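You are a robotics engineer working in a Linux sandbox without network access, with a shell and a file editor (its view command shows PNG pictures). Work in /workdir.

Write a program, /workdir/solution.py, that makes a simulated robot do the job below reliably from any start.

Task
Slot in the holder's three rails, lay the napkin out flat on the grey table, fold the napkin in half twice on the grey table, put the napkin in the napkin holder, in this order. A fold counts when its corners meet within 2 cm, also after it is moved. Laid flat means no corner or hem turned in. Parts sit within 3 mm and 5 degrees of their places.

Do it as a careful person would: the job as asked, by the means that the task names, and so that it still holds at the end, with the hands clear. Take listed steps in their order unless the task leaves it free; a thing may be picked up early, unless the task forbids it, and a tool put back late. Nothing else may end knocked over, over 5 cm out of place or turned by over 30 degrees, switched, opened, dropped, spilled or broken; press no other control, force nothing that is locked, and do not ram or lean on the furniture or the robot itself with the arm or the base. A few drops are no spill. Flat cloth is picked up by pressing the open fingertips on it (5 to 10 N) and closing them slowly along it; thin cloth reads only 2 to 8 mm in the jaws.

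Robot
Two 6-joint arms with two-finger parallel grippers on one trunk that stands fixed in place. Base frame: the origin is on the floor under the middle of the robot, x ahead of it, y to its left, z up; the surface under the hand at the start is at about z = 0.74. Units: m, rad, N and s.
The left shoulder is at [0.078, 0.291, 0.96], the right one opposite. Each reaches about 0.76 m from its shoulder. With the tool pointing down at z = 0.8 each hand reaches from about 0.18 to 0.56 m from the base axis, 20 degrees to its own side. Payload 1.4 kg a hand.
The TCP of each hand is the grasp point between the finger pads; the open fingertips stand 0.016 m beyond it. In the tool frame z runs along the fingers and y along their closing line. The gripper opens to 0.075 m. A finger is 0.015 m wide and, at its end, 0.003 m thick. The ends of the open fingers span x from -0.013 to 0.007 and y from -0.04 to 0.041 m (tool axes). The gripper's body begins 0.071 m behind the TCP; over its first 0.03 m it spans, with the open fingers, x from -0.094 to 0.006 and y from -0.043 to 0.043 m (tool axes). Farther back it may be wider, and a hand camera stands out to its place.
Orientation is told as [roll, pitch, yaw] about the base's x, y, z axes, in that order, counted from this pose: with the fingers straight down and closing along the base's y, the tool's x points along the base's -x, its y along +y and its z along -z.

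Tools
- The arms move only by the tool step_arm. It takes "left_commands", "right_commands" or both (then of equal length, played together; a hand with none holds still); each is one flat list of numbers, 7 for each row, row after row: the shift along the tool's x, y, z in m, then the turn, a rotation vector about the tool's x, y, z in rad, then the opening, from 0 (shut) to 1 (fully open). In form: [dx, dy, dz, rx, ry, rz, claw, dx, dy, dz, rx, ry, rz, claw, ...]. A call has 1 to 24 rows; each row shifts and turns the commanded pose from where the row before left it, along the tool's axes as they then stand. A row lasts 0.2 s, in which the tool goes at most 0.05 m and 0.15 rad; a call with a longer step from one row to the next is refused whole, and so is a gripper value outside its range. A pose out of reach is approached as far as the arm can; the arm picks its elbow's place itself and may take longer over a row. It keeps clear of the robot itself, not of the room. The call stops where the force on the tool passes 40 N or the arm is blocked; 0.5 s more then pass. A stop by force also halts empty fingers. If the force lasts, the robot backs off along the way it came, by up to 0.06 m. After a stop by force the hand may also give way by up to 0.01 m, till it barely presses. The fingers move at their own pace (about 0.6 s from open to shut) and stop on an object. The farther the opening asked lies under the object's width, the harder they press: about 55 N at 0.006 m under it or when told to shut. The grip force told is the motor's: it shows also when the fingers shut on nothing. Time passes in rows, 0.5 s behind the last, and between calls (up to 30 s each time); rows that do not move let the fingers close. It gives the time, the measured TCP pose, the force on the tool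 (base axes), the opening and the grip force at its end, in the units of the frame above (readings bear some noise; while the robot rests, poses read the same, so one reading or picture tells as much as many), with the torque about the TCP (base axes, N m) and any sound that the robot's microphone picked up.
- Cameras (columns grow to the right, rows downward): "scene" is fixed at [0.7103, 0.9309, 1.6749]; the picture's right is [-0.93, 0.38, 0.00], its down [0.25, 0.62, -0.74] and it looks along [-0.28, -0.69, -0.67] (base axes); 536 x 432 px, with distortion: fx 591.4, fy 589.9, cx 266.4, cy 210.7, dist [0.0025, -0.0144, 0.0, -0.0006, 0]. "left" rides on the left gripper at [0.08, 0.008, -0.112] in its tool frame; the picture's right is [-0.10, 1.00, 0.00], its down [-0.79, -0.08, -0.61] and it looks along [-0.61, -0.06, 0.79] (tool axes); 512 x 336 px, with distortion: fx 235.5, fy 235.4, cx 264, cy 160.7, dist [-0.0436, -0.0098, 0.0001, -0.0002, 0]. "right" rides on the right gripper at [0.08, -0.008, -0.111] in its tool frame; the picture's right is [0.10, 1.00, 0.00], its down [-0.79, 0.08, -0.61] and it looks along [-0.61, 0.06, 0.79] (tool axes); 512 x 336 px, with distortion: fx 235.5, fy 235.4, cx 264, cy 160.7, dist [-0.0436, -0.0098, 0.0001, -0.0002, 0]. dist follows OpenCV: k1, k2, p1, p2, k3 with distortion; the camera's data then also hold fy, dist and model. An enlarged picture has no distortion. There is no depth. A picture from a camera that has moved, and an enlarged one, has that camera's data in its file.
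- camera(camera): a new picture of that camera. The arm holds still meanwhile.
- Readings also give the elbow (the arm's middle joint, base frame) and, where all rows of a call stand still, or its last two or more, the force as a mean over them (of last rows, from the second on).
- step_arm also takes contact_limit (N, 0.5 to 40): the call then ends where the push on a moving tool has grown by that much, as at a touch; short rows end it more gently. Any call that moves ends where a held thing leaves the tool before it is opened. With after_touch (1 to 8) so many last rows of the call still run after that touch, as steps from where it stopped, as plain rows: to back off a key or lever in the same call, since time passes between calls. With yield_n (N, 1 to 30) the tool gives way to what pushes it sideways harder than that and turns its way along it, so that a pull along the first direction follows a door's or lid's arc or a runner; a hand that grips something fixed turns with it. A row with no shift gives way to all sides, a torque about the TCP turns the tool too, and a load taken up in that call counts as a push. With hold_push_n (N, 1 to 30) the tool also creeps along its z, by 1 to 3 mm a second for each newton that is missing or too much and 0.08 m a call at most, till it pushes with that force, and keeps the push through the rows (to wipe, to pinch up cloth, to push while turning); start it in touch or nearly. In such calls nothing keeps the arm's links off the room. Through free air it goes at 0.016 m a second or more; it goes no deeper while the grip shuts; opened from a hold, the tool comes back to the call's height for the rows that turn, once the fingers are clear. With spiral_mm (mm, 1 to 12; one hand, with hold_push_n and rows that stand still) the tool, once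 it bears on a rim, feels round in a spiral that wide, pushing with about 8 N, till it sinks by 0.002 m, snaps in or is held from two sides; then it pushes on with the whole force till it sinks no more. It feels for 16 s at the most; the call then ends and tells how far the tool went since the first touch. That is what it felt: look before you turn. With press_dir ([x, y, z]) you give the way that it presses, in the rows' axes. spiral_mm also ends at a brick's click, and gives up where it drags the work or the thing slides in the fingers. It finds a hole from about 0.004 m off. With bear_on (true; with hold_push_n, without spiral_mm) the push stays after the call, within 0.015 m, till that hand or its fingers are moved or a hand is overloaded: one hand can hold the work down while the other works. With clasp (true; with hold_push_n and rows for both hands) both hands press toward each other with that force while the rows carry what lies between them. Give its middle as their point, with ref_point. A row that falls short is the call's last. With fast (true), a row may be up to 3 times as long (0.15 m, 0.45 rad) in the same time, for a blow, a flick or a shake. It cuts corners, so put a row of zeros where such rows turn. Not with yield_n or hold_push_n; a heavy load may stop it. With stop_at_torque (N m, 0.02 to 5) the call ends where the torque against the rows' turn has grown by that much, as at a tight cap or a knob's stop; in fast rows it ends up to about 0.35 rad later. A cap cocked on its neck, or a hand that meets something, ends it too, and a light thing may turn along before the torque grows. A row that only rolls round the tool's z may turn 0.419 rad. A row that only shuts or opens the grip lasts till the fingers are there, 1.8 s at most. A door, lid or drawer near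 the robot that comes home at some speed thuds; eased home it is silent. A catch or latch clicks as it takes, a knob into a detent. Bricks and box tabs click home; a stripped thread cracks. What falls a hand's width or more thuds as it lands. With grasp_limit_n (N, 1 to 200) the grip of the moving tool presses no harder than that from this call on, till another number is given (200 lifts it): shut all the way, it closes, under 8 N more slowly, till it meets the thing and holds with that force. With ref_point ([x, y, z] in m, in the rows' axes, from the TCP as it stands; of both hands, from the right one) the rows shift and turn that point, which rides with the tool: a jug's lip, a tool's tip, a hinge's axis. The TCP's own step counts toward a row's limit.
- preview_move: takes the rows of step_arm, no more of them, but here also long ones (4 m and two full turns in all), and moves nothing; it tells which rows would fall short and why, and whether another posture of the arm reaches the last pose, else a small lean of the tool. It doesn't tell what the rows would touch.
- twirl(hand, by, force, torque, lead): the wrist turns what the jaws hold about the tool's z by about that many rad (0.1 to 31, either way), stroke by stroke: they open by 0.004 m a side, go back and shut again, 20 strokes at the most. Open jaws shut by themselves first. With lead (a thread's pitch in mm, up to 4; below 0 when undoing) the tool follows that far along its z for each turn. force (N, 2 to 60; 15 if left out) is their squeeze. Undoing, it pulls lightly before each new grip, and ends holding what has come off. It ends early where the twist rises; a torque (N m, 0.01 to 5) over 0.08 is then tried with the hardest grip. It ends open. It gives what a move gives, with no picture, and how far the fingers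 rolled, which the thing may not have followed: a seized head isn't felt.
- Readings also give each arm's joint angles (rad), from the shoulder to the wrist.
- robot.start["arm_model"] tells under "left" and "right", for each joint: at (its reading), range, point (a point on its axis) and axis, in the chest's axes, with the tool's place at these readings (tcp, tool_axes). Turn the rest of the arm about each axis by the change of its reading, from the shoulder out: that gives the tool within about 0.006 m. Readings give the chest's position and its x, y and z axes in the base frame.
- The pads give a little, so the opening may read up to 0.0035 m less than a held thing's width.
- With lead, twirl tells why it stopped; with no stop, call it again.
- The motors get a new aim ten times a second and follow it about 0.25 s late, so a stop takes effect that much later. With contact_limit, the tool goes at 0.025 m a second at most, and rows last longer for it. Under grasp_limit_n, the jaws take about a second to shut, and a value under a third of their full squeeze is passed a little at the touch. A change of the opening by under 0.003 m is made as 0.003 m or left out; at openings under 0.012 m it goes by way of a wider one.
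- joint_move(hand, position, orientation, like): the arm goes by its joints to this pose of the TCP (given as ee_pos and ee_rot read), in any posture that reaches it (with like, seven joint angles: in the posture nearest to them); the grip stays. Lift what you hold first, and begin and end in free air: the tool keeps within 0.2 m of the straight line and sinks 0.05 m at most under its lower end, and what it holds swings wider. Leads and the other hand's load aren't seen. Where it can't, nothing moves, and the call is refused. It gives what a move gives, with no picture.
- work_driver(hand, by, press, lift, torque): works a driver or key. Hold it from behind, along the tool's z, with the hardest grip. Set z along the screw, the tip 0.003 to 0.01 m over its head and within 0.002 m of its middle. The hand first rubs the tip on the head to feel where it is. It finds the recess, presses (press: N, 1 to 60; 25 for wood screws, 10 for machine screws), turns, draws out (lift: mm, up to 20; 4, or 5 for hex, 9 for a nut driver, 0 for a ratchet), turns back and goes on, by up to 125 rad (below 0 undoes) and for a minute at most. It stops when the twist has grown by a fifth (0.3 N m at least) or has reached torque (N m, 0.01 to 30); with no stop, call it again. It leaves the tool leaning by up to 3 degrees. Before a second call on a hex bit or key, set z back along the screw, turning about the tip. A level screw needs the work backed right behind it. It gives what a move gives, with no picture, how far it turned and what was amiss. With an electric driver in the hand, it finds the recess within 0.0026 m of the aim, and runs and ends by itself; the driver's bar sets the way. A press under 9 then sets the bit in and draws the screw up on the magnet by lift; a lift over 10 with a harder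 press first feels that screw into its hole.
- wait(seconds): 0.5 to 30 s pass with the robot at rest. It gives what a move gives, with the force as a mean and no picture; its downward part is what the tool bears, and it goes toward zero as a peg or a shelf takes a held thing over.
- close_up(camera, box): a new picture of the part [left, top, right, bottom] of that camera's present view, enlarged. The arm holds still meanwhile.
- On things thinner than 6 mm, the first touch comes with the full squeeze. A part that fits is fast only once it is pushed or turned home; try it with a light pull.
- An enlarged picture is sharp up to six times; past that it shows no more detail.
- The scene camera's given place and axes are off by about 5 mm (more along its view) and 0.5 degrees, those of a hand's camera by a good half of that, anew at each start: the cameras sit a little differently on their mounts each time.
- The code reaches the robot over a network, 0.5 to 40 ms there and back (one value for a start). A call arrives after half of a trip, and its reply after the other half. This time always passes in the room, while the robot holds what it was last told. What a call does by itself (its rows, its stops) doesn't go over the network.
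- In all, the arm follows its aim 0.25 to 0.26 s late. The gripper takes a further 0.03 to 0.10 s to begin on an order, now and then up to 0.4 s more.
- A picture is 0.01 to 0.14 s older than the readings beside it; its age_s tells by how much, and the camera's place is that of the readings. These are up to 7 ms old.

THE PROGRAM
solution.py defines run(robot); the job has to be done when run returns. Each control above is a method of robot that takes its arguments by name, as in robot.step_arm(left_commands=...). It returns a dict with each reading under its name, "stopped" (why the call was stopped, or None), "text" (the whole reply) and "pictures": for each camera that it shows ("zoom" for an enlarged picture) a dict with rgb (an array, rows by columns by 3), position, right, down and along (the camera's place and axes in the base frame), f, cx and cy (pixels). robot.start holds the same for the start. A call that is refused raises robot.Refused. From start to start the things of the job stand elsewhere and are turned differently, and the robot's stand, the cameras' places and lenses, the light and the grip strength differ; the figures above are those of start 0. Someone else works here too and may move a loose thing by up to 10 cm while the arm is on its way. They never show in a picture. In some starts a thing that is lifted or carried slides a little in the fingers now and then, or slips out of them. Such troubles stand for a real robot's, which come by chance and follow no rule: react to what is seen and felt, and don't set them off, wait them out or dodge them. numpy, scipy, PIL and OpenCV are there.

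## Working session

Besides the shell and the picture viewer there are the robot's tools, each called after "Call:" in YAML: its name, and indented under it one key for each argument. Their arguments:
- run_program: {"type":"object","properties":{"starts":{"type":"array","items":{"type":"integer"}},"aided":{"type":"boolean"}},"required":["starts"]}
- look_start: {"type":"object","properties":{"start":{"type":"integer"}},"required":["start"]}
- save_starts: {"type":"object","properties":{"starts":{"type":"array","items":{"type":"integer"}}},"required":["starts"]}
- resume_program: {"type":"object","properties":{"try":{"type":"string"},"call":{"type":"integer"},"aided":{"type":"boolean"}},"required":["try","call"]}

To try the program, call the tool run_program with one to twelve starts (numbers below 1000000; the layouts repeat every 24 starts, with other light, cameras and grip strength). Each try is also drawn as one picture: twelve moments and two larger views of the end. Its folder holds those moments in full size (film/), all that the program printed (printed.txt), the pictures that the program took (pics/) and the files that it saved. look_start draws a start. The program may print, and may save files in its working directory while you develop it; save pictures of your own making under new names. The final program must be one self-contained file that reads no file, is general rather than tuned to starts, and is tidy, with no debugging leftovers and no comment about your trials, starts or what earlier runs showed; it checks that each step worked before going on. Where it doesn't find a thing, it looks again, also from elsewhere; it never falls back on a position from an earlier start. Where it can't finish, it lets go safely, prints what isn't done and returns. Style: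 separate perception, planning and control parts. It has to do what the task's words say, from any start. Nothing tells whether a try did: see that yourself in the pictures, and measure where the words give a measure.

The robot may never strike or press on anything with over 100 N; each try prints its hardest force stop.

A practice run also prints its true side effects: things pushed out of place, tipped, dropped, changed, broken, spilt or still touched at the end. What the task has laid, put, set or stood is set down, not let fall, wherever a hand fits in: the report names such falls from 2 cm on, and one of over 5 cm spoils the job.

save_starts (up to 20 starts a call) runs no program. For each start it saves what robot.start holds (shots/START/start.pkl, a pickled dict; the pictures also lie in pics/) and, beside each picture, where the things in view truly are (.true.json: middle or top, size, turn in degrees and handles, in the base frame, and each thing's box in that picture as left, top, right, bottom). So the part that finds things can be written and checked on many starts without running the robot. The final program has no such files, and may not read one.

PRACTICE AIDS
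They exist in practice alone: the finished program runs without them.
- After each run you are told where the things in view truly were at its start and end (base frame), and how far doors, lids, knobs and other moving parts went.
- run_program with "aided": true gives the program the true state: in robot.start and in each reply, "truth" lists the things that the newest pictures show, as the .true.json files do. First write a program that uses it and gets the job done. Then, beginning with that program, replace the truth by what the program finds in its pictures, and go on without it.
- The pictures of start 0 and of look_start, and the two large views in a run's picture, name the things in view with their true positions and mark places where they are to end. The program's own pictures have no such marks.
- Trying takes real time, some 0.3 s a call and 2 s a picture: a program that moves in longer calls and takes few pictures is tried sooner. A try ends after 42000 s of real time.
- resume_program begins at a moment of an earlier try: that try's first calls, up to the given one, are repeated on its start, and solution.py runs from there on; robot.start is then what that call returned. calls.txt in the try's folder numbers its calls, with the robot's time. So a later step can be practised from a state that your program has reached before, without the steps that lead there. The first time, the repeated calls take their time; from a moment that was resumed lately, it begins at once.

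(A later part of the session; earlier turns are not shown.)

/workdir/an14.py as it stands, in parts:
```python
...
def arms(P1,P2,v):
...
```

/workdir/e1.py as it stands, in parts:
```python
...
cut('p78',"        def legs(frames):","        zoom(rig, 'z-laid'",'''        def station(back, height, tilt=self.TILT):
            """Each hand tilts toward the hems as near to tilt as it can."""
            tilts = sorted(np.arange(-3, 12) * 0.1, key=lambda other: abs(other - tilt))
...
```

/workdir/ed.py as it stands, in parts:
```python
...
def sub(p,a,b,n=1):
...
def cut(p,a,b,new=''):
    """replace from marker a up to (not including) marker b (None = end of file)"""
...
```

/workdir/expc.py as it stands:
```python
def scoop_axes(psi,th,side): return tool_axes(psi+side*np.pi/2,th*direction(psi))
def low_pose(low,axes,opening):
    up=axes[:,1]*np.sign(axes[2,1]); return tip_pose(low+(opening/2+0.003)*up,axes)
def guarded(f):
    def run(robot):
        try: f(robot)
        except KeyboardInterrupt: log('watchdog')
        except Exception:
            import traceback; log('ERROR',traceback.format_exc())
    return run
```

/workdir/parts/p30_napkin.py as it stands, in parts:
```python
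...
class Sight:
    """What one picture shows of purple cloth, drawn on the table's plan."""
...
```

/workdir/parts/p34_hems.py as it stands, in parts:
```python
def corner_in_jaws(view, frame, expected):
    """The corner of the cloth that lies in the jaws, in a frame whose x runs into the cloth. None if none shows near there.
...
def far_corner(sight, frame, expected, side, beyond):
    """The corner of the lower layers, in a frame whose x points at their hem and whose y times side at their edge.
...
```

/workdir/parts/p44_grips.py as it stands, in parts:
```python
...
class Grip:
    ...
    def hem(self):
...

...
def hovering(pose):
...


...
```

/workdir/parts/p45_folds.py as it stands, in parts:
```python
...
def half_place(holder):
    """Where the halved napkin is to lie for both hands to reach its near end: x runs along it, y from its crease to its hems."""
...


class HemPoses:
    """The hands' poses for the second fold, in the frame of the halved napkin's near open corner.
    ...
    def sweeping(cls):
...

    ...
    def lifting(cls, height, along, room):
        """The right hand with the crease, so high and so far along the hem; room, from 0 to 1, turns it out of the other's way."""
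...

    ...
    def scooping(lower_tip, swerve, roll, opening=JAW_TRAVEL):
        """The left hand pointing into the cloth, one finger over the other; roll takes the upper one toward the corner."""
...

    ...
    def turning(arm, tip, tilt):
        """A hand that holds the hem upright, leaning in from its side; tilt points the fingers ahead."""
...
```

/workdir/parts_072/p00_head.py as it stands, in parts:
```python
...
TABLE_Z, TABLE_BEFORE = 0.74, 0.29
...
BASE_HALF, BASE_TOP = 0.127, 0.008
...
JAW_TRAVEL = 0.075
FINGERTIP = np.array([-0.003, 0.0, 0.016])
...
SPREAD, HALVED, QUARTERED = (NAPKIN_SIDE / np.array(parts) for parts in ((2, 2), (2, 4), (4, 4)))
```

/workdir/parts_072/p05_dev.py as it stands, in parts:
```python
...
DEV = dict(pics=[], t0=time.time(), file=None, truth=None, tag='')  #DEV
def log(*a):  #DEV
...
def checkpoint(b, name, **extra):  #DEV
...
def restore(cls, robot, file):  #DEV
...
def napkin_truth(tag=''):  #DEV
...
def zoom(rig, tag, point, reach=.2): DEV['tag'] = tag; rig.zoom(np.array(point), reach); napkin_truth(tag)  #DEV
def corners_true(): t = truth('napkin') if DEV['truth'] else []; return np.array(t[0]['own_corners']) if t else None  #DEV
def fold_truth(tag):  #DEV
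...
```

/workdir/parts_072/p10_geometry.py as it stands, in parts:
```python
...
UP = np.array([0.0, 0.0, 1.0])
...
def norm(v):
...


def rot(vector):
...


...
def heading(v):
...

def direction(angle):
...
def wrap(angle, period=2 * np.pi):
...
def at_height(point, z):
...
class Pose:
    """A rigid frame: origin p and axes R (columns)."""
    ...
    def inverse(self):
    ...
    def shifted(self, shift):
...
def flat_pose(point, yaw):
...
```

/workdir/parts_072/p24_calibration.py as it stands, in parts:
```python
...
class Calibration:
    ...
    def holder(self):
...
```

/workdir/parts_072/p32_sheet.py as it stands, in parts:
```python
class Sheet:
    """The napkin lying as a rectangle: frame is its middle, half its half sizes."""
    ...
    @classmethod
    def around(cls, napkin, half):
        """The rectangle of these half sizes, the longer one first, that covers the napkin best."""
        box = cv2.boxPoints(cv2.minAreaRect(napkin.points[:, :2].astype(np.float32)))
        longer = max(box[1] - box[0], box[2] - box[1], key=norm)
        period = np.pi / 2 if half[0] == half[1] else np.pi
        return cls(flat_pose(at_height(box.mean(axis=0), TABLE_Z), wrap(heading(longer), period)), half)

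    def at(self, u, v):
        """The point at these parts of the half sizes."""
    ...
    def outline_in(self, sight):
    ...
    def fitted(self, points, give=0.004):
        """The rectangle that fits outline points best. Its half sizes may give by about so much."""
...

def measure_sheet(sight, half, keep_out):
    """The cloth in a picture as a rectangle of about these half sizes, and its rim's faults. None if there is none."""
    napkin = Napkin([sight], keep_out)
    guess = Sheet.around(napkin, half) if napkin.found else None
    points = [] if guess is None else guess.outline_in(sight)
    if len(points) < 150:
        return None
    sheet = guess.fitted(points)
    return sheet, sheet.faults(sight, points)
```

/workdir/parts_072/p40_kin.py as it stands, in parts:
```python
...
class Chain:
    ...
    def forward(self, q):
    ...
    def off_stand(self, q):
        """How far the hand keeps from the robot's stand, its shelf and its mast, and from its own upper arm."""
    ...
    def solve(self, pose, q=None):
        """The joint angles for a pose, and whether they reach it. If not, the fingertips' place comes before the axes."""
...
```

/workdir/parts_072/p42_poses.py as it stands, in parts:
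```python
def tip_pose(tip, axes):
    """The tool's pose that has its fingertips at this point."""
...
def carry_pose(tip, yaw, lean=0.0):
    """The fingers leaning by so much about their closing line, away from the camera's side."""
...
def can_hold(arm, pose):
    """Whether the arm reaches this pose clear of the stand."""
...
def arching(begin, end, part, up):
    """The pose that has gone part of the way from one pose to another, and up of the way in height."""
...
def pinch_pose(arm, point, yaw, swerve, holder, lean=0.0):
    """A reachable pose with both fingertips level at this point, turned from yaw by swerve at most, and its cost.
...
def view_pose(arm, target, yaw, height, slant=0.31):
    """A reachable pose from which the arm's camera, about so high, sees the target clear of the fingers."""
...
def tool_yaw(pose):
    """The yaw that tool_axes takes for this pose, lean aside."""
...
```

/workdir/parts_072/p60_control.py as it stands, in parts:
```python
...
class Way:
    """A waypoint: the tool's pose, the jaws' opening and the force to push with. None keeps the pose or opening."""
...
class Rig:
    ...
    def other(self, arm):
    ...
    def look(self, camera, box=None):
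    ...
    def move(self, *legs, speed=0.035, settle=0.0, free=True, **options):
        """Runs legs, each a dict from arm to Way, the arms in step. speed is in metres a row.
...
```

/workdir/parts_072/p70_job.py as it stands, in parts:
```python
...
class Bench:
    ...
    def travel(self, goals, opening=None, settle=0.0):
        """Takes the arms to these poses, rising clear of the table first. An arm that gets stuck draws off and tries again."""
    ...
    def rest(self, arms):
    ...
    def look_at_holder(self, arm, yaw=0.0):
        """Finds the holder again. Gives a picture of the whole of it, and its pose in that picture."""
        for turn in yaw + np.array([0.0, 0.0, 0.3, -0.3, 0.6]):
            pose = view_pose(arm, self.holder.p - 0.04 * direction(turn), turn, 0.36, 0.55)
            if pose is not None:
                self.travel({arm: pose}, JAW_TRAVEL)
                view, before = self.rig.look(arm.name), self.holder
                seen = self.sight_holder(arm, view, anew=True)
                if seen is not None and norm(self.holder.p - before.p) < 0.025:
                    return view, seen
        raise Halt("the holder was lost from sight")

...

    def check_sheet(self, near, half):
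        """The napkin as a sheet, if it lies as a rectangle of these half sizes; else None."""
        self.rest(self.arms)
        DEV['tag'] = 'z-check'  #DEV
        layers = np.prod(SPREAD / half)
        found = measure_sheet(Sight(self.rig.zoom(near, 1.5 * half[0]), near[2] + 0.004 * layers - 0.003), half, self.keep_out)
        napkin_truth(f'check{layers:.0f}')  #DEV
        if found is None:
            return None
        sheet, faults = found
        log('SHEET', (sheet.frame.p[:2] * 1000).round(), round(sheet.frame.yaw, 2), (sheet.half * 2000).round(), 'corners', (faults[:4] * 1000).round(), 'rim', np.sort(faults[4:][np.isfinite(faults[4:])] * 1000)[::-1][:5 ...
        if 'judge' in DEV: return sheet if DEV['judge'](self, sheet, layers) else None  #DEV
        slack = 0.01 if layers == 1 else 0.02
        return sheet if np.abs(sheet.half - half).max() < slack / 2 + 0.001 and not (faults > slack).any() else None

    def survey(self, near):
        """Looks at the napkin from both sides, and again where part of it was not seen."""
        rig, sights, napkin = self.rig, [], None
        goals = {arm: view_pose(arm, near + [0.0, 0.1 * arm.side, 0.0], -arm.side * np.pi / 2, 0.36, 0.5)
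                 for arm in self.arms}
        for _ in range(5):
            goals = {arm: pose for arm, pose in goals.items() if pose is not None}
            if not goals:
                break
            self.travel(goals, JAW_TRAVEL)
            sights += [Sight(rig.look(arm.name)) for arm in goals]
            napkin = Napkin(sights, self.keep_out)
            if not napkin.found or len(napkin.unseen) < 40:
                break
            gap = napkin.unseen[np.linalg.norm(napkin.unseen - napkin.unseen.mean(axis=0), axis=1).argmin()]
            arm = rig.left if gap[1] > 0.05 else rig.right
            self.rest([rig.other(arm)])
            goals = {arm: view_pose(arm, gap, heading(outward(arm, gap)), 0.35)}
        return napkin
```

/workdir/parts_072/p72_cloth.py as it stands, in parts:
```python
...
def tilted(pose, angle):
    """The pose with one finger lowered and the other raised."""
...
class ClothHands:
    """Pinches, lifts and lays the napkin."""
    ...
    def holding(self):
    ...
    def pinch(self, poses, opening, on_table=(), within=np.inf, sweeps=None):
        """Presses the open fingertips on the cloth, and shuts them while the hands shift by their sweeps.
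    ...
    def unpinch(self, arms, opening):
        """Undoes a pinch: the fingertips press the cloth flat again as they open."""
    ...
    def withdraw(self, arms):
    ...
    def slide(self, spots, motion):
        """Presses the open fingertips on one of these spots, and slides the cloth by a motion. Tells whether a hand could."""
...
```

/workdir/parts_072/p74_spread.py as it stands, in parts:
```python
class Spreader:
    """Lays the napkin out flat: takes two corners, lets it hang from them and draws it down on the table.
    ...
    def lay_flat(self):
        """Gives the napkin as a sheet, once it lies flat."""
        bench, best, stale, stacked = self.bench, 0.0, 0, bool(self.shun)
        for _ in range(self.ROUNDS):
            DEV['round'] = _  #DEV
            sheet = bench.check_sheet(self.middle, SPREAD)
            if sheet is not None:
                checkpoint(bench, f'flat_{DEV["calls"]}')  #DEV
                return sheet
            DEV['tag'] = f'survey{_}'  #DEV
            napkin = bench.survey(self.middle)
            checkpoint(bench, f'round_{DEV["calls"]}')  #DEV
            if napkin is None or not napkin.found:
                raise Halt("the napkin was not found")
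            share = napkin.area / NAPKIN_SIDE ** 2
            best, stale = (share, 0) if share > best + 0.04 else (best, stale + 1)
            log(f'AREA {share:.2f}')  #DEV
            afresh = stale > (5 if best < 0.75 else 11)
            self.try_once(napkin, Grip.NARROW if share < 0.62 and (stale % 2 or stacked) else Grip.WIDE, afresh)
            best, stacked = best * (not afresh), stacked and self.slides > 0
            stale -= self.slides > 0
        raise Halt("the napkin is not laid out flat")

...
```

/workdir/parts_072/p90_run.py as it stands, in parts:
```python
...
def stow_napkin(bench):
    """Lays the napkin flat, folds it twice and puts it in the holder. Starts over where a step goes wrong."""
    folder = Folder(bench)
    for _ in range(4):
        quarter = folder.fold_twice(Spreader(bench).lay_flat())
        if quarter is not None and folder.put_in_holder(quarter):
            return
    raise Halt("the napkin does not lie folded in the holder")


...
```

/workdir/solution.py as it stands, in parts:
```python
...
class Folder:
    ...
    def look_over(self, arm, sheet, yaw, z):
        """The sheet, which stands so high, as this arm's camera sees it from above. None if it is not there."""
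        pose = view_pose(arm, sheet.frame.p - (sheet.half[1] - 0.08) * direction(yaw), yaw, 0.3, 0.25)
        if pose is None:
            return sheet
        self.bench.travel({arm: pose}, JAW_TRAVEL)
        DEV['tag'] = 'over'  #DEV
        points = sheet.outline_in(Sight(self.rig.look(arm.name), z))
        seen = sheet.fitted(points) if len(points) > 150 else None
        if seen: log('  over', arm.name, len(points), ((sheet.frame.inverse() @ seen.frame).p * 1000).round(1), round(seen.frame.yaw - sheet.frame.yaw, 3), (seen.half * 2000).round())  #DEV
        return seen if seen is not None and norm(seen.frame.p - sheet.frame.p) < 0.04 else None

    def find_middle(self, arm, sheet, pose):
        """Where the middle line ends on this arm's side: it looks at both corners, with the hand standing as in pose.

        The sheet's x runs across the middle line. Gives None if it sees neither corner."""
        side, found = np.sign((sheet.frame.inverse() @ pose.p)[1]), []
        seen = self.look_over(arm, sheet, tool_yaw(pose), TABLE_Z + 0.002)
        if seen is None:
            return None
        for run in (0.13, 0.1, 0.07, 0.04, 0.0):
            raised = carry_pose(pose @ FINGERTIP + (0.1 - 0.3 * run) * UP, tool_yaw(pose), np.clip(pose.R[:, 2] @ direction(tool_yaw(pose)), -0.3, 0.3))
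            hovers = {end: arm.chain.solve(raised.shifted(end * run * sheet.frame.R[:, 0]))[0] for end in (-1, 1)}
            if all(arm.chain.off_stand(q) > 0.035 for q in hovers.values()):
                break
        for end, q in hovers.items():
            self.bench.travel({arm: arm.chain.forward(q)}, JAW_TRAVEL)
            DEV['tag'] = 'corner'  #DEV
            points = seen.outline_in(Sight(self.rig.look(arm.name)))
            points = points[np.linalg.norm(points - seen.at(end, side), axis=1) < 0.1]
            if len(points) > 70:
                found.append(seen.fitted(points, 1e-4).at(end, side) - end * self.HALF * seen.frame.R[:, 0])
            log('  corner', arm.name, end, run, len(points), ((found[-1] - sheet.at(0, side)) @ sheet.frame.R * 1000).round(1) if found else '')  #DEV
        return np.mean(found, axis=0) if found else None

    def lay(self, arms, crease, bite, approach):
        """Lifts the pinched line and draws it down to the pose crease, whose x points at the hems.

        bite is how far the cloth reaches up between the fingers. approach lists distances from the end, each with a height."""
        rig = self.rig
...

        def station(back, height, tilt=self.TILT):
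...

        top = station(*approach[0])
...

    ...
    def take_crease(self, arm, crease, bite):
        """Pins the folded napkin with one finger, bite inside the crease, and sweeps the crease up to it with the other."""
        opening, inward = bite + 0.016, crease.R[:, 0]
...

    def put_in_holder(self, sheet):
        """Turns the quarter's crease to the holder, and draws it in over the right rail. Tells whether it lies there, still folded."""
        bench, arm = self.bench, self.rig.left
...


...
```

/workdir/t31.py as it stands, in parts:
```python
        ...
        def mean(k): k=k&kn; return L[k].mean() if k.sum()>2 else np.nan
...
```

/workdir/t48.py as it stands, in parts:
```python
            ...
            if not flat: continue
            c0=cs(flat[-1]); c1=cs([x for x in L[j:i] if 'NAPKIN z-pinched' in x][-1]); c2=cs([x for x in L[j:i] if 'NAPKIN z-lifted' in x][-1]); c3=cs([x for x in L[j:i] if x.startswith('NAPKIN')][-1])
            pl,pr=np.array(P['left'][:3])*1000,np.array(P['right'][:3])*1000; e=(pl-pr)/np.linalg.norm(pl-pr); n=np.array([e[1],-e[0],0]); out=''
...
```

```bash
cd /workdir && cat > parts/p78_fold.py <<'E'


class Folder:
    """Folds the napkin in half twice, and puts it in the holder. Each step gives the sheet that it leaves, or None."""

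    TILT = 0.5
    RIDGE_OPENING = 0.045

    def __init__(self, bench):
        self.bench, self.rig, self.hands = bench, bench.rig, ClothHands(bench)

    def look_over(self, arm, sheet, yaw, z):
        """The sheet, which stands so high, as this arm's camera sees it from above. None if it is not there."""
        pose = view_pose(arm, sheet.frame.p - (sheet.half[1] - 0.08) * direction(yaw), yaw, 0.3, 0.25)
        if pose is None:
            return sheet
        self.bench.travel({arm: pose}, JAW_TRAVEL)
        DEV['tag'] = 'over'  #DEV
        points = sheet.outline_in(Sight(self.rig.look(arm.name), z))
        seen = sheet.fitted(points) if len(points) > 150 else None
        if seen: log('  over', arm.name, len(points), ((sheet.frame.inverse() @ seen.frame).p * 1000).round(1), round(seen.frame.yaw - sheet.frame.yaw, 3), (seen.half * 2000).round())  #DEV
        return seen if seen is not None and norm(seen.frame.p - sheet.frame.p) < 0.04 else None

    def find_corner(self, arm, sheet, corner, hover, z=TABLE_Z + 0.001):
        """The frame of one of the sheet's corners, as the camera sees it from close by. None if it is not there."""
        self.bench.travel({arm: hover}, JAW_TRAVEL)
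        DEV['tag'] = 'corner'  #DEV
        points = sheet.outline_in(Sight(self.rig.look(arm.name), z))
        points = points[np.linalg.norm(points - sheet.at(*corner), axis=1) < 0.1]
        seen = sheet.fitted(points, 1e-4) if len(points) > 70 else None
        if seen: log('  corner', arm.name, corner, len(points), ((seen.at(*corner) - sheet.at(*corner)) @ sheet.frame.R * 1000).round(1), round(seen.frame.yaw - sheet.frame.yaw, 3))  #DEV
        if seen is None or np.linalg.norm((points - seen.at(*corner))[:, :2], axis=1).min() > 0.015:
            return None
        return Pose(seen.at(*corner), seen.frame.R)

    def bring_to(self, sheet, place, slack, turn):
        """Slides the sheet to a place, if it lies farther from it than slack or is turned by more than turn."""
        for _ in range(4):
            if sheet is None or norm(sheet.frame.p - place.p) < slack and abs(wrap(sheet.frame.yaw - place.yaw)) < turn:
                return sheet
            step = flat_pose(place.p, sheet.frame.yaw + np.clip(wrap(place.yaw - sheet.frame.yaw), -1.2, 1.2))
            spots = [sheet.frame.p] + sorted((sheet.at(u, v) for u in (-0.4, 0.4) for v in (-0.4, 0.4)), key=lambda spot: norm(spot - place.p))
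            if not self.hands.slide(spots, step @ sheet.frame.inverse()):
                return None
            sheet = self.bench.check_sheet(step, sheet.half)
        return None

    def find_middle(self, arm, sheet, pose):
        """Where the middle line ends on this arm's side: it looks at both corners, with the hand standing as in pose.

        The sheet's x runs across the middle line. Gives None if it sees neither corner."""
        side = np.sign((sheet.frame.inverse() @ pose.p)[1])
        seen = self.look_over(arm, sheet, tool_yaw(pose), TABLE_Z + 0.002)
        if seen is None:
            return None
        for run in (0.13, 0.1, 0.07, 0.04, 0.0):
            raised = carry_pose(pose @ FINGERTIP + (0.1 - 0.3 * run) * UP, tool_yaw(pose), np.clip(pose.R[:, 2] @ direction(tool_yaw(pose)), -0.3, 0.3))
            hovers = {end: arm.chain.solve(raised.shifted(end * run * sheet.frame.R[:, 0]))[0] for end in (-1, 1)}
            if all(arm.chain.off_stand(q) > 0.035 for q in hovers.values()):
                break
        corners = {end: self.find_corner(arm, seen, (end, side), arm.chain.forward(q)) for end, q in hovers.items()}
        found = [corner.p - end * HALF_SIDE * seen.frame.R[:, 0] for end, corner in corners.items() if corner is not None]
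        return np.mean(found, axis=0) if found else None

    def lay(self, arms, crease, bite, approach):
        """Lifts the pinched line and draws it down to the pose crease, whose x points at the hems.

        bite is how far the cloth reaches up between the fingers. approach lists distances from the end, each with a height."""
        rig = self.rig
        across = heading(arms[0].tip - arms[1].tip) + np.pi / 2 if len(arms) == 2 else heading(arms[0].pose.R[:, 1])
        line = flat_pose(at_height(np.mean([arm.tip for arm in arms], axis=0), TABLE_Z + 0.012), crease.yaw + wrap(across - crease.yaw, np.pi))
        holds = {arm: line.inverse() @ tip_pose(at_height(arm.tip, (arm.goal @ FINGERTIP)[2]), arm.pose.R) for arm in arms}

        def station(back, height, tilt=self.TILT):
            """Each hand tilts toward the hems as near to tilt as it can."""
            tilts = sorted(np.arange(-3, 12) * 0.1, key=lambda other: abs(other - tilt))
            poses = {arm: [crease @ Pose([bite + back, 0.0, height], rot([0.0, -each, 0.0])) @ hold for each in tilts] for arm, hold in holds.items()}
            return {arm: Way(next((pose for pose in poses[arm] if can_hold(arm, pose)), poses[arm][0])) for arm in arms}

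        top = station(*approach[0])
        rig.move(*[{arm: Way(arching(line @ hold, top[arm].pose, part, up)) for arm, hold in holds.items()}
                   for part, up in ((0.0, 0.35), (0.15, 0.7), (0.4, 1.0), (0.7, 1.0), (1.0, 1.0))], speed=0.02)
        zoom(rig, 'z-lifted', crease @ [0.25, 0, 0.13]); log('  widths', [a.width for a in arms])  #DEV
        rig.move(*[station(*place) for place in (*approach[1:], (0.012, 0.025), (-0.003, 0.012))], speed=0.015, settle=0.003)
        zoom(rig, 'z-laid', crease @ [0.08, 0, 0]); log('  widths', [a.width for a in arms])  #DEV
        rig.move({arm: Way(opening=0.018) for arm in arms},
                 station(-0.007, 0.012), station(-bite - 0.005, 0.02, 0.2), station(-bite, 0.08, 0.1), speed=0.012)

    def halve(self, sheet):
        """Pinches up the middle line, lifts that, and lays both halves down behind it."""
        bench, rig, opening = self.bench, self.rig, self.RIDGE_OPENING
        place, poses = half_place(bench.holder), {}
        for arm in bench.arms:
            inset = -0.018 * arm.side * sheet.frame.R[:, 1]
            outside = pinch_pose(arm, sheet.at(0, arm.side) + inset, heading(inset), 0.0, bench.holder)[0]
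            bench.rest([rig.other(arm)])
            middle = None if outside is None else self.find_middle(arm, sheet, outside)
            if middle is None:
                return None
            poses[arm] = pinch_pose(arm, middle + inset, sheet.frame.yaw - np.pi / 2, 0.0, bench.holder, 0.25 - 0.05 * arm.side)[0]
        if None in poses.values():
            return None
        log('FOLD', {a.name: (p @ FINGERTIP).round(3).tolist() + [round(tool_yaw(p), 2), round(float(np.arccos(-p.R[2, 2])), 2)] for a, p in poses.items()})  #DEV
        bench.travel({arm: hovering(pose) for arm, pose in poses.items()}, opening)
        empty = bench.arms
        for tilt in (0.0, 0.0, 0.015, -0.015):
            empty = self.hands.pinch({arm: tilted(poses[arm], tilt) for arm in empty}, opening, within=0.0025)
            if not empty:
                zoom(rig, 'z-pinched', sheet.frame.p)  #DEV
                free = HALF_SIDE - 0.028
                self.lay(bench.arms, place @ flat_pose([0.0, -HALF_SIDE / 2, 0.0], np.pi / 2), 0.02, ((free + 0.12, free + 0.042), (free - 0.03, free - 0.015)))
                return bench.check_sheet(place, HALVED)
        self.hands.unpinch(bench.arms, opening)
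        return None

    def find_hem(self, sheet):
        """The frame of the halved sheet's near open corner, as each arm sees it. None if one does not."""
        left, right = self.bench.arms
        frame, z = Pose(sheet.at(-1, 1), sheet.frame.R), TABLE_Z + 0.002
        corner = self.find_corner(left, sheet, (-1, 1), frame @ carry_pose([0.02, -0.05, 0.08], -0.9), z)
        self.bench.travel({left: frame @ HemPoses.scooping(HemPoses.ENTRY + [-0.05, 0.16, 0.09], 0.15, 0.89)})
        end = self.find_corner(right, sheet, (-1, -1), hovering(frame @ HemPoses.sweeping()), z)
        if corner is None or end is None:
            return None
        return {left: Pose(corner.p, frame.R), right: Pose(end.p, frame.R) @ Pose(HALF_SIDE * LEFT)}

    def take_hem(self, frames):
        """Takes the hem with both hands. Tells whether they hold it; if not, it lies as before."""
        rig, (left, right), hem = self.rig, self.bench.arms, HemPoses

        def leg(scooping=None, lifting=None, opening=None):
            ways = {} if lifting is None else {right: Way(frames[right] @ hem.lifting(*lifting))}
            return ways if scooping is None else {left: Way(frames[left] @ hem.scooping(*scooping), opening), **ways}

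        if self.hands.pinch({right: frames[right] @ hem.sweeping()}, hem.SWEEP_OPENING, within=0.003,
                            sweeps={right: hem.SWEEP_OPENING / 2 * frames[right].R @ hem.SWEEP}):
            self.hands.withdraw([right])
            return False
        before = hem.ENTRY - 0.075 * AHEAD
        rig.move(leg(lifting=(0.05, 0.005, 0.0)), leg((before + [0.0, 0.05, 0.05], 0.15, 0.89), (0.09, 0.03, 1.0)),
                 leg((before, 0.15, 0.89)), speed=0.018, settle=0.003)
        hem_shot(rig, frames, 'ready')  #DEV
        rig.move(leg((hem.ENTRY, 0.15, 0.89)), speed=0.012, free=False)
        rig.move(leg((hem.ENTRY + [0.0, 0.025, -0.006], 0.25, 0.6), (0.07, 0.0, 1.0)),
                 leg((hem.GRIP, 0.5, 0.0), (0.04, -0.006, 0.3)), speed=0.012, free=False)
        hem_shot(rig, frames, 'aside')  #DEV
        rig.move(leg((hem.GRIP + 0.003 * UP, 0.5, 0.0, 0.0), opening=0.0), {left: Way()}, speed=0.009, free=False)
        if len(self.hands.holding()) == 2:
            return True
        rig.move(leg((hem.GRIP, 0.5, 0.0, 0.02), opening=0.02), leg((hem.GRIP + [-0.04, 0.06, 0.02], 0.5, 0.0, 0.02)),
                 leg((hem.GRIP + [-0.04, 0.1, 0.1], 0.5, 0.0, 0.02)),
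                 {right: Way(frames[right] @ hem.sweeping().shifted(0.012 * UP))}, speed=0.015, free=False)
        self.hands.unpinch([right], hem.SWEEP_OPENING)
        return False

    def turn_hem(self, frames):
        """Turns the held hem over onto the far one. On the way it measures how deep it holds the hem, and where the far corners are."""
        rig, (left, right) = self.rig, self.bench.arms
        tips = {left: np.array([0.0, -0.05, 0.135]), right: np.array([0.0, HemPoses.PIN[1], 0.145])}

        def leg(shift, tilt, apart=0.0, opening=None):
            return {arm: Way(frames[arm] @ HemPoses.turning(arm, tip + shift + apart * arm.side * LEFT, tilt), opening) for arm, tip in tips.items()}

        rig.move(leg([0.02, 0.0, -0.065], 0.7), leg(0.0, 0.3), speed=0.012, free=False)
        hem_shot(rig, frames, 'top')  #DEV
        upright = Pose(left.tip, frames[left].R @ rot((np.pi / 2 - 0.3) * LEFT))
        corner = corner_in_jaws(rig.look("left"), upright, np.array([-0.045, 0.05, 0.0]))
        depths = {left: 0.045 if corner is None else -corner[0], right: 0.033}
        far = {arm: np.array([0.253 - depths[left], (arm.side - 1) * HALF_SIDE / 2, 0.0]) for arm in tips}
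        grips = {left: np.array([-depths[left], -0.05, 0.0]), right: np.array([-depths[right], 0.028, 0.0])}
        tips = {arm: far[arm] + grips[arm] for arm in tips}
        rig.move(leg([-0.108, 0.0, 0.118], 0.0), leg([-0.038, 0.0, 0.052], -0.35), speed=0.012, free=False)
        hem_shot(rig, frames, 'mid')  #DEV
        seen = {arm: far_corner(Sight(rig.look(arm.name), TABLE_Z + 0.003), frames[arm], far[arm], arm.side, tips[arm][0] - 0.02) for arm in tips}
        errors = {arm: point - far[arm] for arm, point in seen.items() if point is not None}
        log('  depth', None if corner is None else (corner * 1000).round(), 'far errors', {a.name: (e * 1000).round() for a, e in errors.items()})  #DEV
        common = np.mean(list(errors.values()) or [np.zeros(3)], axis=0)
        tips = {arm: tip + (errors.get(arm, common) + common) / 2 for arm, tip in tips.items()}
        rig.move(leg([-0.012, 0.0, 0.026], -0.5), speed=0.012, free=False, settle=0.003)
        hem_shot(rig, frames, 'land')  #DEV
        rig.move(leg([0.002, 0.0, 0.026], -0.5, opening=0.03), leg([0.022, 0.0, 0.036], -0.5, 0.03),
                 leg([0.03, 0.0, 0.055], -0.5, 0.055), leg([0.02, 0.0, 0.1], -0.3, 0.07), speed=0.012, free=False)
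        hem_shot(rig, frames, 'done')  #DEV
        return frames[left] @ Pose(far[left] + common - [HALF_SIDE / 2, HALF_SIDE / 2, 0.0])

    def quarter(self, sheet):
        """Turns the near end of the halved napkin over onto the far one. The quarter's x points from its last crease to its hems."""
        bench = self.bench
        for _ in range(4):
            sheet = self.bring_to(sheet, half_place(bench.holder), 0.03, 0.17)
            if sheet is None:
                return None
            frames = self.find_hem(sheet)
            if frames is not None and self.take_hem(frames):
                return bench.check_sheet(self.turn_hem(frames), QUARTERED)
            sheet = bench.check_sheet(sheet.frame, HALVED)
        return None

    def take_crease(self, arm, crease, bite):
        """Pins the folded napkin with one finger, bite inside the crease, and sweeps the crease up to it with the other."""
        opening, inward = bite + 0.016, crease.R[:, 0]
        pose = pinch_pose(arm, crease.p + (bite - opening / 2) * inward, crease.yaw - np.pi / 2, 0.0, self.bench.holder)[0]
        if pose is None:
            return False
        self.bench.travel({arm: hovering(pose)}, opening)
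        return not self.hands.pinch({arm: pose}, opening, within=0.003, sweeps={arm: opening / 2 * inward})

    def put_in_holder(self, sheet):
        """Turns the quarter's crease to the holder, and draws it in over the right rail."""
        bench, arm = self.bench, self.rig.left
        for _ in range(4):
            bench.look_at_holder(arm)
            beside = flat_pose([bench.holder.p[0] - 0.005, min(bench.holder.p[1] - 0.26, -0.06), TABLE_Z], bench.holder.yaw - np.pi / 2)
            sheet = self.bring_to(sheet, beside, 0.03, 0.15)
            if sheet is None:
                return None
            seen = self.look_over(arm, sheet, -0.7, TABLE_Z + 0.008)
            if seen is not None and self.take_crease(arm, flat_pose(seen.at(-1, 0), seen.frame.yaw), 0.036):
                zoom(self.rig, 'z-taken', sheet.frame.p)  #DEV
                inside = bench.holder @ flat_pose([0.0, 0.0, BASE_TOP], -np.pi / 2)
                self.lay([arm], inside @ Pose([-0.088, 0.0, 0.0]), 0.03, ((0.2, 0.068), (0.11, 0.062)))
                sheet = bench.check_sheet(inside, QUARTERED)
                return sheet if sheet is not None and np.abs(inside.inverse() @ sheet.frame.p)[:2].max() < 0.03 else None
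            sheet = bench.check_sheet(sheet.frame, QUARTERED)
        return None
E
python - <<'E'
from ed import *
cut('p70','    def check_sheet(','    def survey(','''    def check_sheet(self, place, half):
        """The napkin as a sheet that is turned most like this place, if it lies as a rectangle of these half sizes; else None."""
        self.rest(self.arms)
        DEV['tag'] = 'z-check'  #DEV
        layers = np.prod(SPREAD / half)
        found = measure_sheet(Sight(self.rig.zoom(place.p, half[0] + 0.085), place.p[2] + 0.002 * layers - 0.001), half, place.yaw, self.keep_out)
        napkin_truth(f'check{layers:.0f}'); fold_truth(f'GAPS{layers:.0f}')  #DEV
        if found is None:
            return None
        sheet, faults = found
        log('SHEET', (sheet.frame.p[:2] * 1000).round(), round(sheet.frame.yaw, 2), (sheet.half * 2000).round(), 'rim', np.sort(faults[np.isfinite(faults)] * 1000)[::-1][:5].round(), 'unseen', np.isnan(faults).sum(), 'place', (place.p[:2] * 1000).round(), round(place.yaw, 2))  #DEV
        if 'judge' in DEV: return Sheet(sheet.frame, half) if DEV['judge'](self, sheet, layers) else None  #DEV
        slack = 0.01 if layers == 1 else 0.02
        return Sheet(sheet.frame, half) if np.abs(sheet.half - half).max() < slack / 2 + 0.001 and not (faults > slack).any() else None

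''')
sub('p32','def around(cls, napkin, half):\n        """The rectangle of these half sizes, the longer one first, that covers the napkin best."""','def around(cls, napkin, half, yaw):\n        """The rectangle of these half sizes, the longer one first, that covers the napkin best, turned as near to yaw as can be."""')
sub('p32','wrap(heading(longer), period)), half)','yaw + wrap(heading(longer) - yaw, period)), half)')
sub('p32','def measure_sheet(sight, half, keep_out):','def measure_sheet(sight, half, yaw, keep_out):')
sub('p32','Sheet.around(napkin, half)','Sheet.around(napkin, half, yaw)')
sub('p74','bench.check_sheet(self.middle, SPREAD)','bench.check_sheet(Pose(self.middle), SPREAD)')
cut('p90','        quarter = folder.fold_twice','    raise Halt','''        sheet = Spreader(bench).lay_flat()
        for step in (folder.halve, folder.quarter, folder.put_in_holder):
            sheet = sheet and step(sheet)
            if sheet: checkpoint(bench, f'{step.__name__}_{DEV["calls"]}')  #DEV
        if sheet is not None:
            return
''')
open('parts/p05_dev.py','a').write('''def hem_shot(rig, frames, tag):  #DEV
    f = frames[rig.left]; zoom(rig, 'z-' + tag, f @ [.1, -.08, .03], .16); DEV['tag'] = tag  #DEV
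    if corners_true() is not None: log('HEM', tag, rig.left.width, rig.right.width, (f.inverse() @ np.array([*corners_true(), rig.left.tip, rig.right.tip]) * 1000).round().astype(int).tolist())  #DEV
''')
E
cat > exp.py <<'E'
@guarded
def run(robot):
    b,extra=restore(Bench,robot,'/workdir/runs/064_start114/ck_half.pkl'); DEV['limit']=900; DEV['judge']=lambda *a:True
    f=Folder(b); s=f.quarter(b.check_sheet(half_place(b.holder),HALVED)); checkpoint(b,'quarter')
    log('PUT',f.put_in_holder(s))
E
python build.py expc.py exp.py; cat mock.py | head -60
```

```text
2621 lines
from lib import *
class Mock:
    class Refused(Exception): pass
    def __init__(s,k):
        s.start,_=shot(k); s.arms={h:Arm(h,s.start) for h in HANDS}; s.q={h:a.motors for h,a in s.arms.items()}; s.cmd={h:a.pose for h,a in s.arms.items()}; s.w={h:.075 for h in HANDS}; s.t=0; s.poly=None; s.mingap=1; s.minstand=1
    def reply(s):
        r=dict(s.start); r.update(time_s=s.t,stopped=None,text='')
        for h in HANDS: r[h+'_joint angles']=np.insert(s.q[h],2,0).tolist(); r[h+'_gripper_width']=max(s.w[h],.0025); r[h+'_gripper_force']=50.*(s.w[h]==0)
        return r
    def step_arm(s,left_commands=None,right_commands=None,**kw):
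        rows={h:np.reshape(c,(-1,7)) for h,c in zip(HANDS,(left_commands,right_commands)) if c is not None}
        for i in range(len(next(iter(rows.values())))):
            for h,R in rows.items():
                r=R[i]; assert norm(r[:3])<=.05 and norm(r[3:6])<=.15 and 0<=r[6]<=1,r
                s.cmd[h]=s.cmd[h]@Pose(r[:3],rot(r[3:6])); q=s.arms[h].told.solve(s.cmd[h],s.q[h])[0]
                s.q[h]=q-np.clip(q-s.q[h],Arm.BEHIND,Arm.AHEAD); s.w[h]=r[6]*.075
            s.t+=.2; s.mingap=min(s.mingap,arms_apart({s.arms[h]:s.q[h] for h in HANDS})); s.minstand=min([s.minstand]+[s.arms[h].told.off_stand(s.q[h]) for h in HANDS])
        s.t+=.5; return s.reply()
    def draw(s,pic):
        v=View(pic,np.zeros(3)); im=np.full(pic['rgb'].shape,150,np.uint8)
        if s.poly is not None:
            P=np.vstack([np.linspace(a,b,20) for a,b in zip(s.poly,np.roll(s.poly,-1,0))]); cv2.fillPoly(im,[(v.project(P)*16).astype(np.int32)],(150,70,130),cv2.LINE_AA,4)
        pic['rgb']=im; return pic
    def camera(s,camera):
        pic=dict(s.start['pictures'][camera])
        if camera in HANDS:
            c=s.arms[camera].told.forward(s.q[camera])@s.arms[camera].told_mount; pic.update(position=c.p,right=c.R[:,0],down=c.R[:,1],along=c.R[:,2])
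        return dict(pictures={camera:s.draw(pic)})
    def close_up(s,camera,box):
        pic=s.camera(camera)['pictures'][camera]; H,W=pic['rgb'].shape[:2]; l,t,r,b=box; assert 0<=l<r<=W and 0<=t<b<=H,box
        z=min(W/(r-l),H/(b-t)); pic.update(f=pic['f']*z,fy=pic['f']*z,cx=(pic['cx']-(l+r)/2)*z+W/2,cy=(pic['cy']-(t+b)/2)*z+H/2,dist=np.zeros(5))
        return dict(pictures={'zoom':s.draw(pic)})
def bench(k,H):
    m=Mock(k); b=Bench(Counted(m)); b.calibration=Calibration(b.arms,flat_pose([*H,TABLE_Z],0)); b.rig.grey={c:np.array([0,0,5.06]) for c in b.rig.grey}
    import lib
    lib.record=lambda *a:None; lib.trace=lambda *a:None; lib.checkpoint=lambda *a,**k:None
    b.look_at_holder=lambda *a:None; b.calibration.add_touch=lambda *a:None
    return m,b
def rect(frame,half): return np.array([frame@[u*half[0],v*half[1],0] for u,v in((-1,-1),(1,-1),(1,1),(-1,1))])
if __name__=='__main__':
  for H in ((.54,.255),(.49,.105),(.44,.155)):
    m,b=bench(0,H); sp=Spreader(b); m.poly=rect(flat_pose(sp.place(.39,0),0),SPREAD); b.rest(b.arms)
    do=sp.flatten
    def do2(e,p): m.poly=rect(flat_pose(sp.place(list(e.values())[0][0]-.145*p[0],0),0),SPREAD); do(e,p)
    sp.flatten=do2
    for x in (.555,.225):
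        n=b.survey(sp.place(.435,0)); print(sp.try_once(n,[(sp.place(x,0)+[0,s*.165,0],5) for s in (-1,1)],False),m.t,m.mingap,m.minstand)
    sp.try_once(n,[],True); m.poly=rect(flat_pose(sp.place(.44,0),0),SPREAD)
    sheet=sp.lay_flat(); f=Folder(b); lay=f.lay; halves=[HALVED[::-1],QUARTERED,QUARTERED]
    def lay2(arms,crease,*a,**k): lay(arms,crease,*a,**k); m.poly=rect(crease@Pose([.082,0,0]),halves.pop(0))
    f.lay=lay2; q=f.fold_twice(sheet); print(m.t,m.mingap,m.minstand); print(f.put_in_holder(q),m.t,m.mingap,m.minstand); stand_clear(b)
```

```bash
cd /workdir && ls && wc -l parts/*.py && cat exp.py && cat tl.sh
```

```text
an1.py
an10.py
an11.py
an12.py
an13.py
an14.py
an15.py
an16.py
an2.py
an3.py
an4.py
an5.py
an6.py
an7.py
an8.py
an9.py
build.py
coll.pkl
crop.py
ds.pkl
ds.py
ds1.log
ds1.pkl
ds2.pkl
dv.py
e1.py
e2.py
e3.py
ed.py
err.pkl
err2.pkl
exp.py
exp_full.py
exp_turn.py
expc.py
fz.py
gr.py
grid.py
hm.py
lg.sh
lib.py
lying.pkl
mock.py
mock2.py
parts
parts_039
parts_043
parts_049
parts_050
parts_061
parts_072
pics
pin.py
plan.py
rt.py
runs
sheet.py
shots
solution.py
st.py
start0
sv.py
t1.py
t10.py
t11.py
t12.py
t13.py
t14.py
t15.py
t16.py
t17.py
t18.py
t19.py
t2.py
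t20.py
t21.py
t22.py
t23.py
t24.py
t25.py
t26.py
t27.py
t28.py
t29.py
t3.py
t30.py
t31.py
t32.py
t33.py
t4.py
t40.py
t41.py
t42.py
t43.py
t44.py
t45.py
t46.py
t47.py
t48.py
t49.py
t5.py
t6.py
t7.py
t8.py
t9.py
tl.sh
v.py
view
zc.py
    18 parts/base0.py
    93 parts/dev.py
    35 parts/p00_head.py
    66 parts/p05_dev.py
    91 parts/p10_geometry.py
   182 parts/p20_view.py
   100 parts/p22_holder.py
    93 parts/p24_calibration.py
   116 parts/p26_rails.py
   112 parts/p30_napkin.py
    62 parts/p32_sheet.py
    33 parts/p34_hems.py
   108 parts/p40_kin.py
   120 parts/p42_poses.py
   153 parts/p44_grips.py
    47 parts/p45_folds.py
    97 parts/p46_slots.py
   239 parts/p60_control.py
   134 parts/p70_job.py
   145 parts/p72_cloth.py
   173 parts/p74_spread.py
   233 parts/p76_rails.py
   225 parts/p78_fold.py
    40 parts/p90_run.py
  2715 total
@guarded
def run(robot):
    b,extra=restore(Bench,robot,'/workdir/runs/064_start114/ck_half.pkl'); DEV['limit']=900; DEV['judge']=lambda *a:True
    f=Folder(b); s=f.quarter(b.check_sheet(half_place(b.holder),HALVED)); checkpoint(b,'quarter')
    log('PUT',f.put_in_holder(s))
cut -c1-260 runs/$1/log.txt | grep -v '  pic' | sed 's/real=[0-9]* //; s/lag=\[[^]]*\]//; s/rot=\[[^]]*\]//; s/F=\[[^]]*\]//; s/  */ /g'
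```

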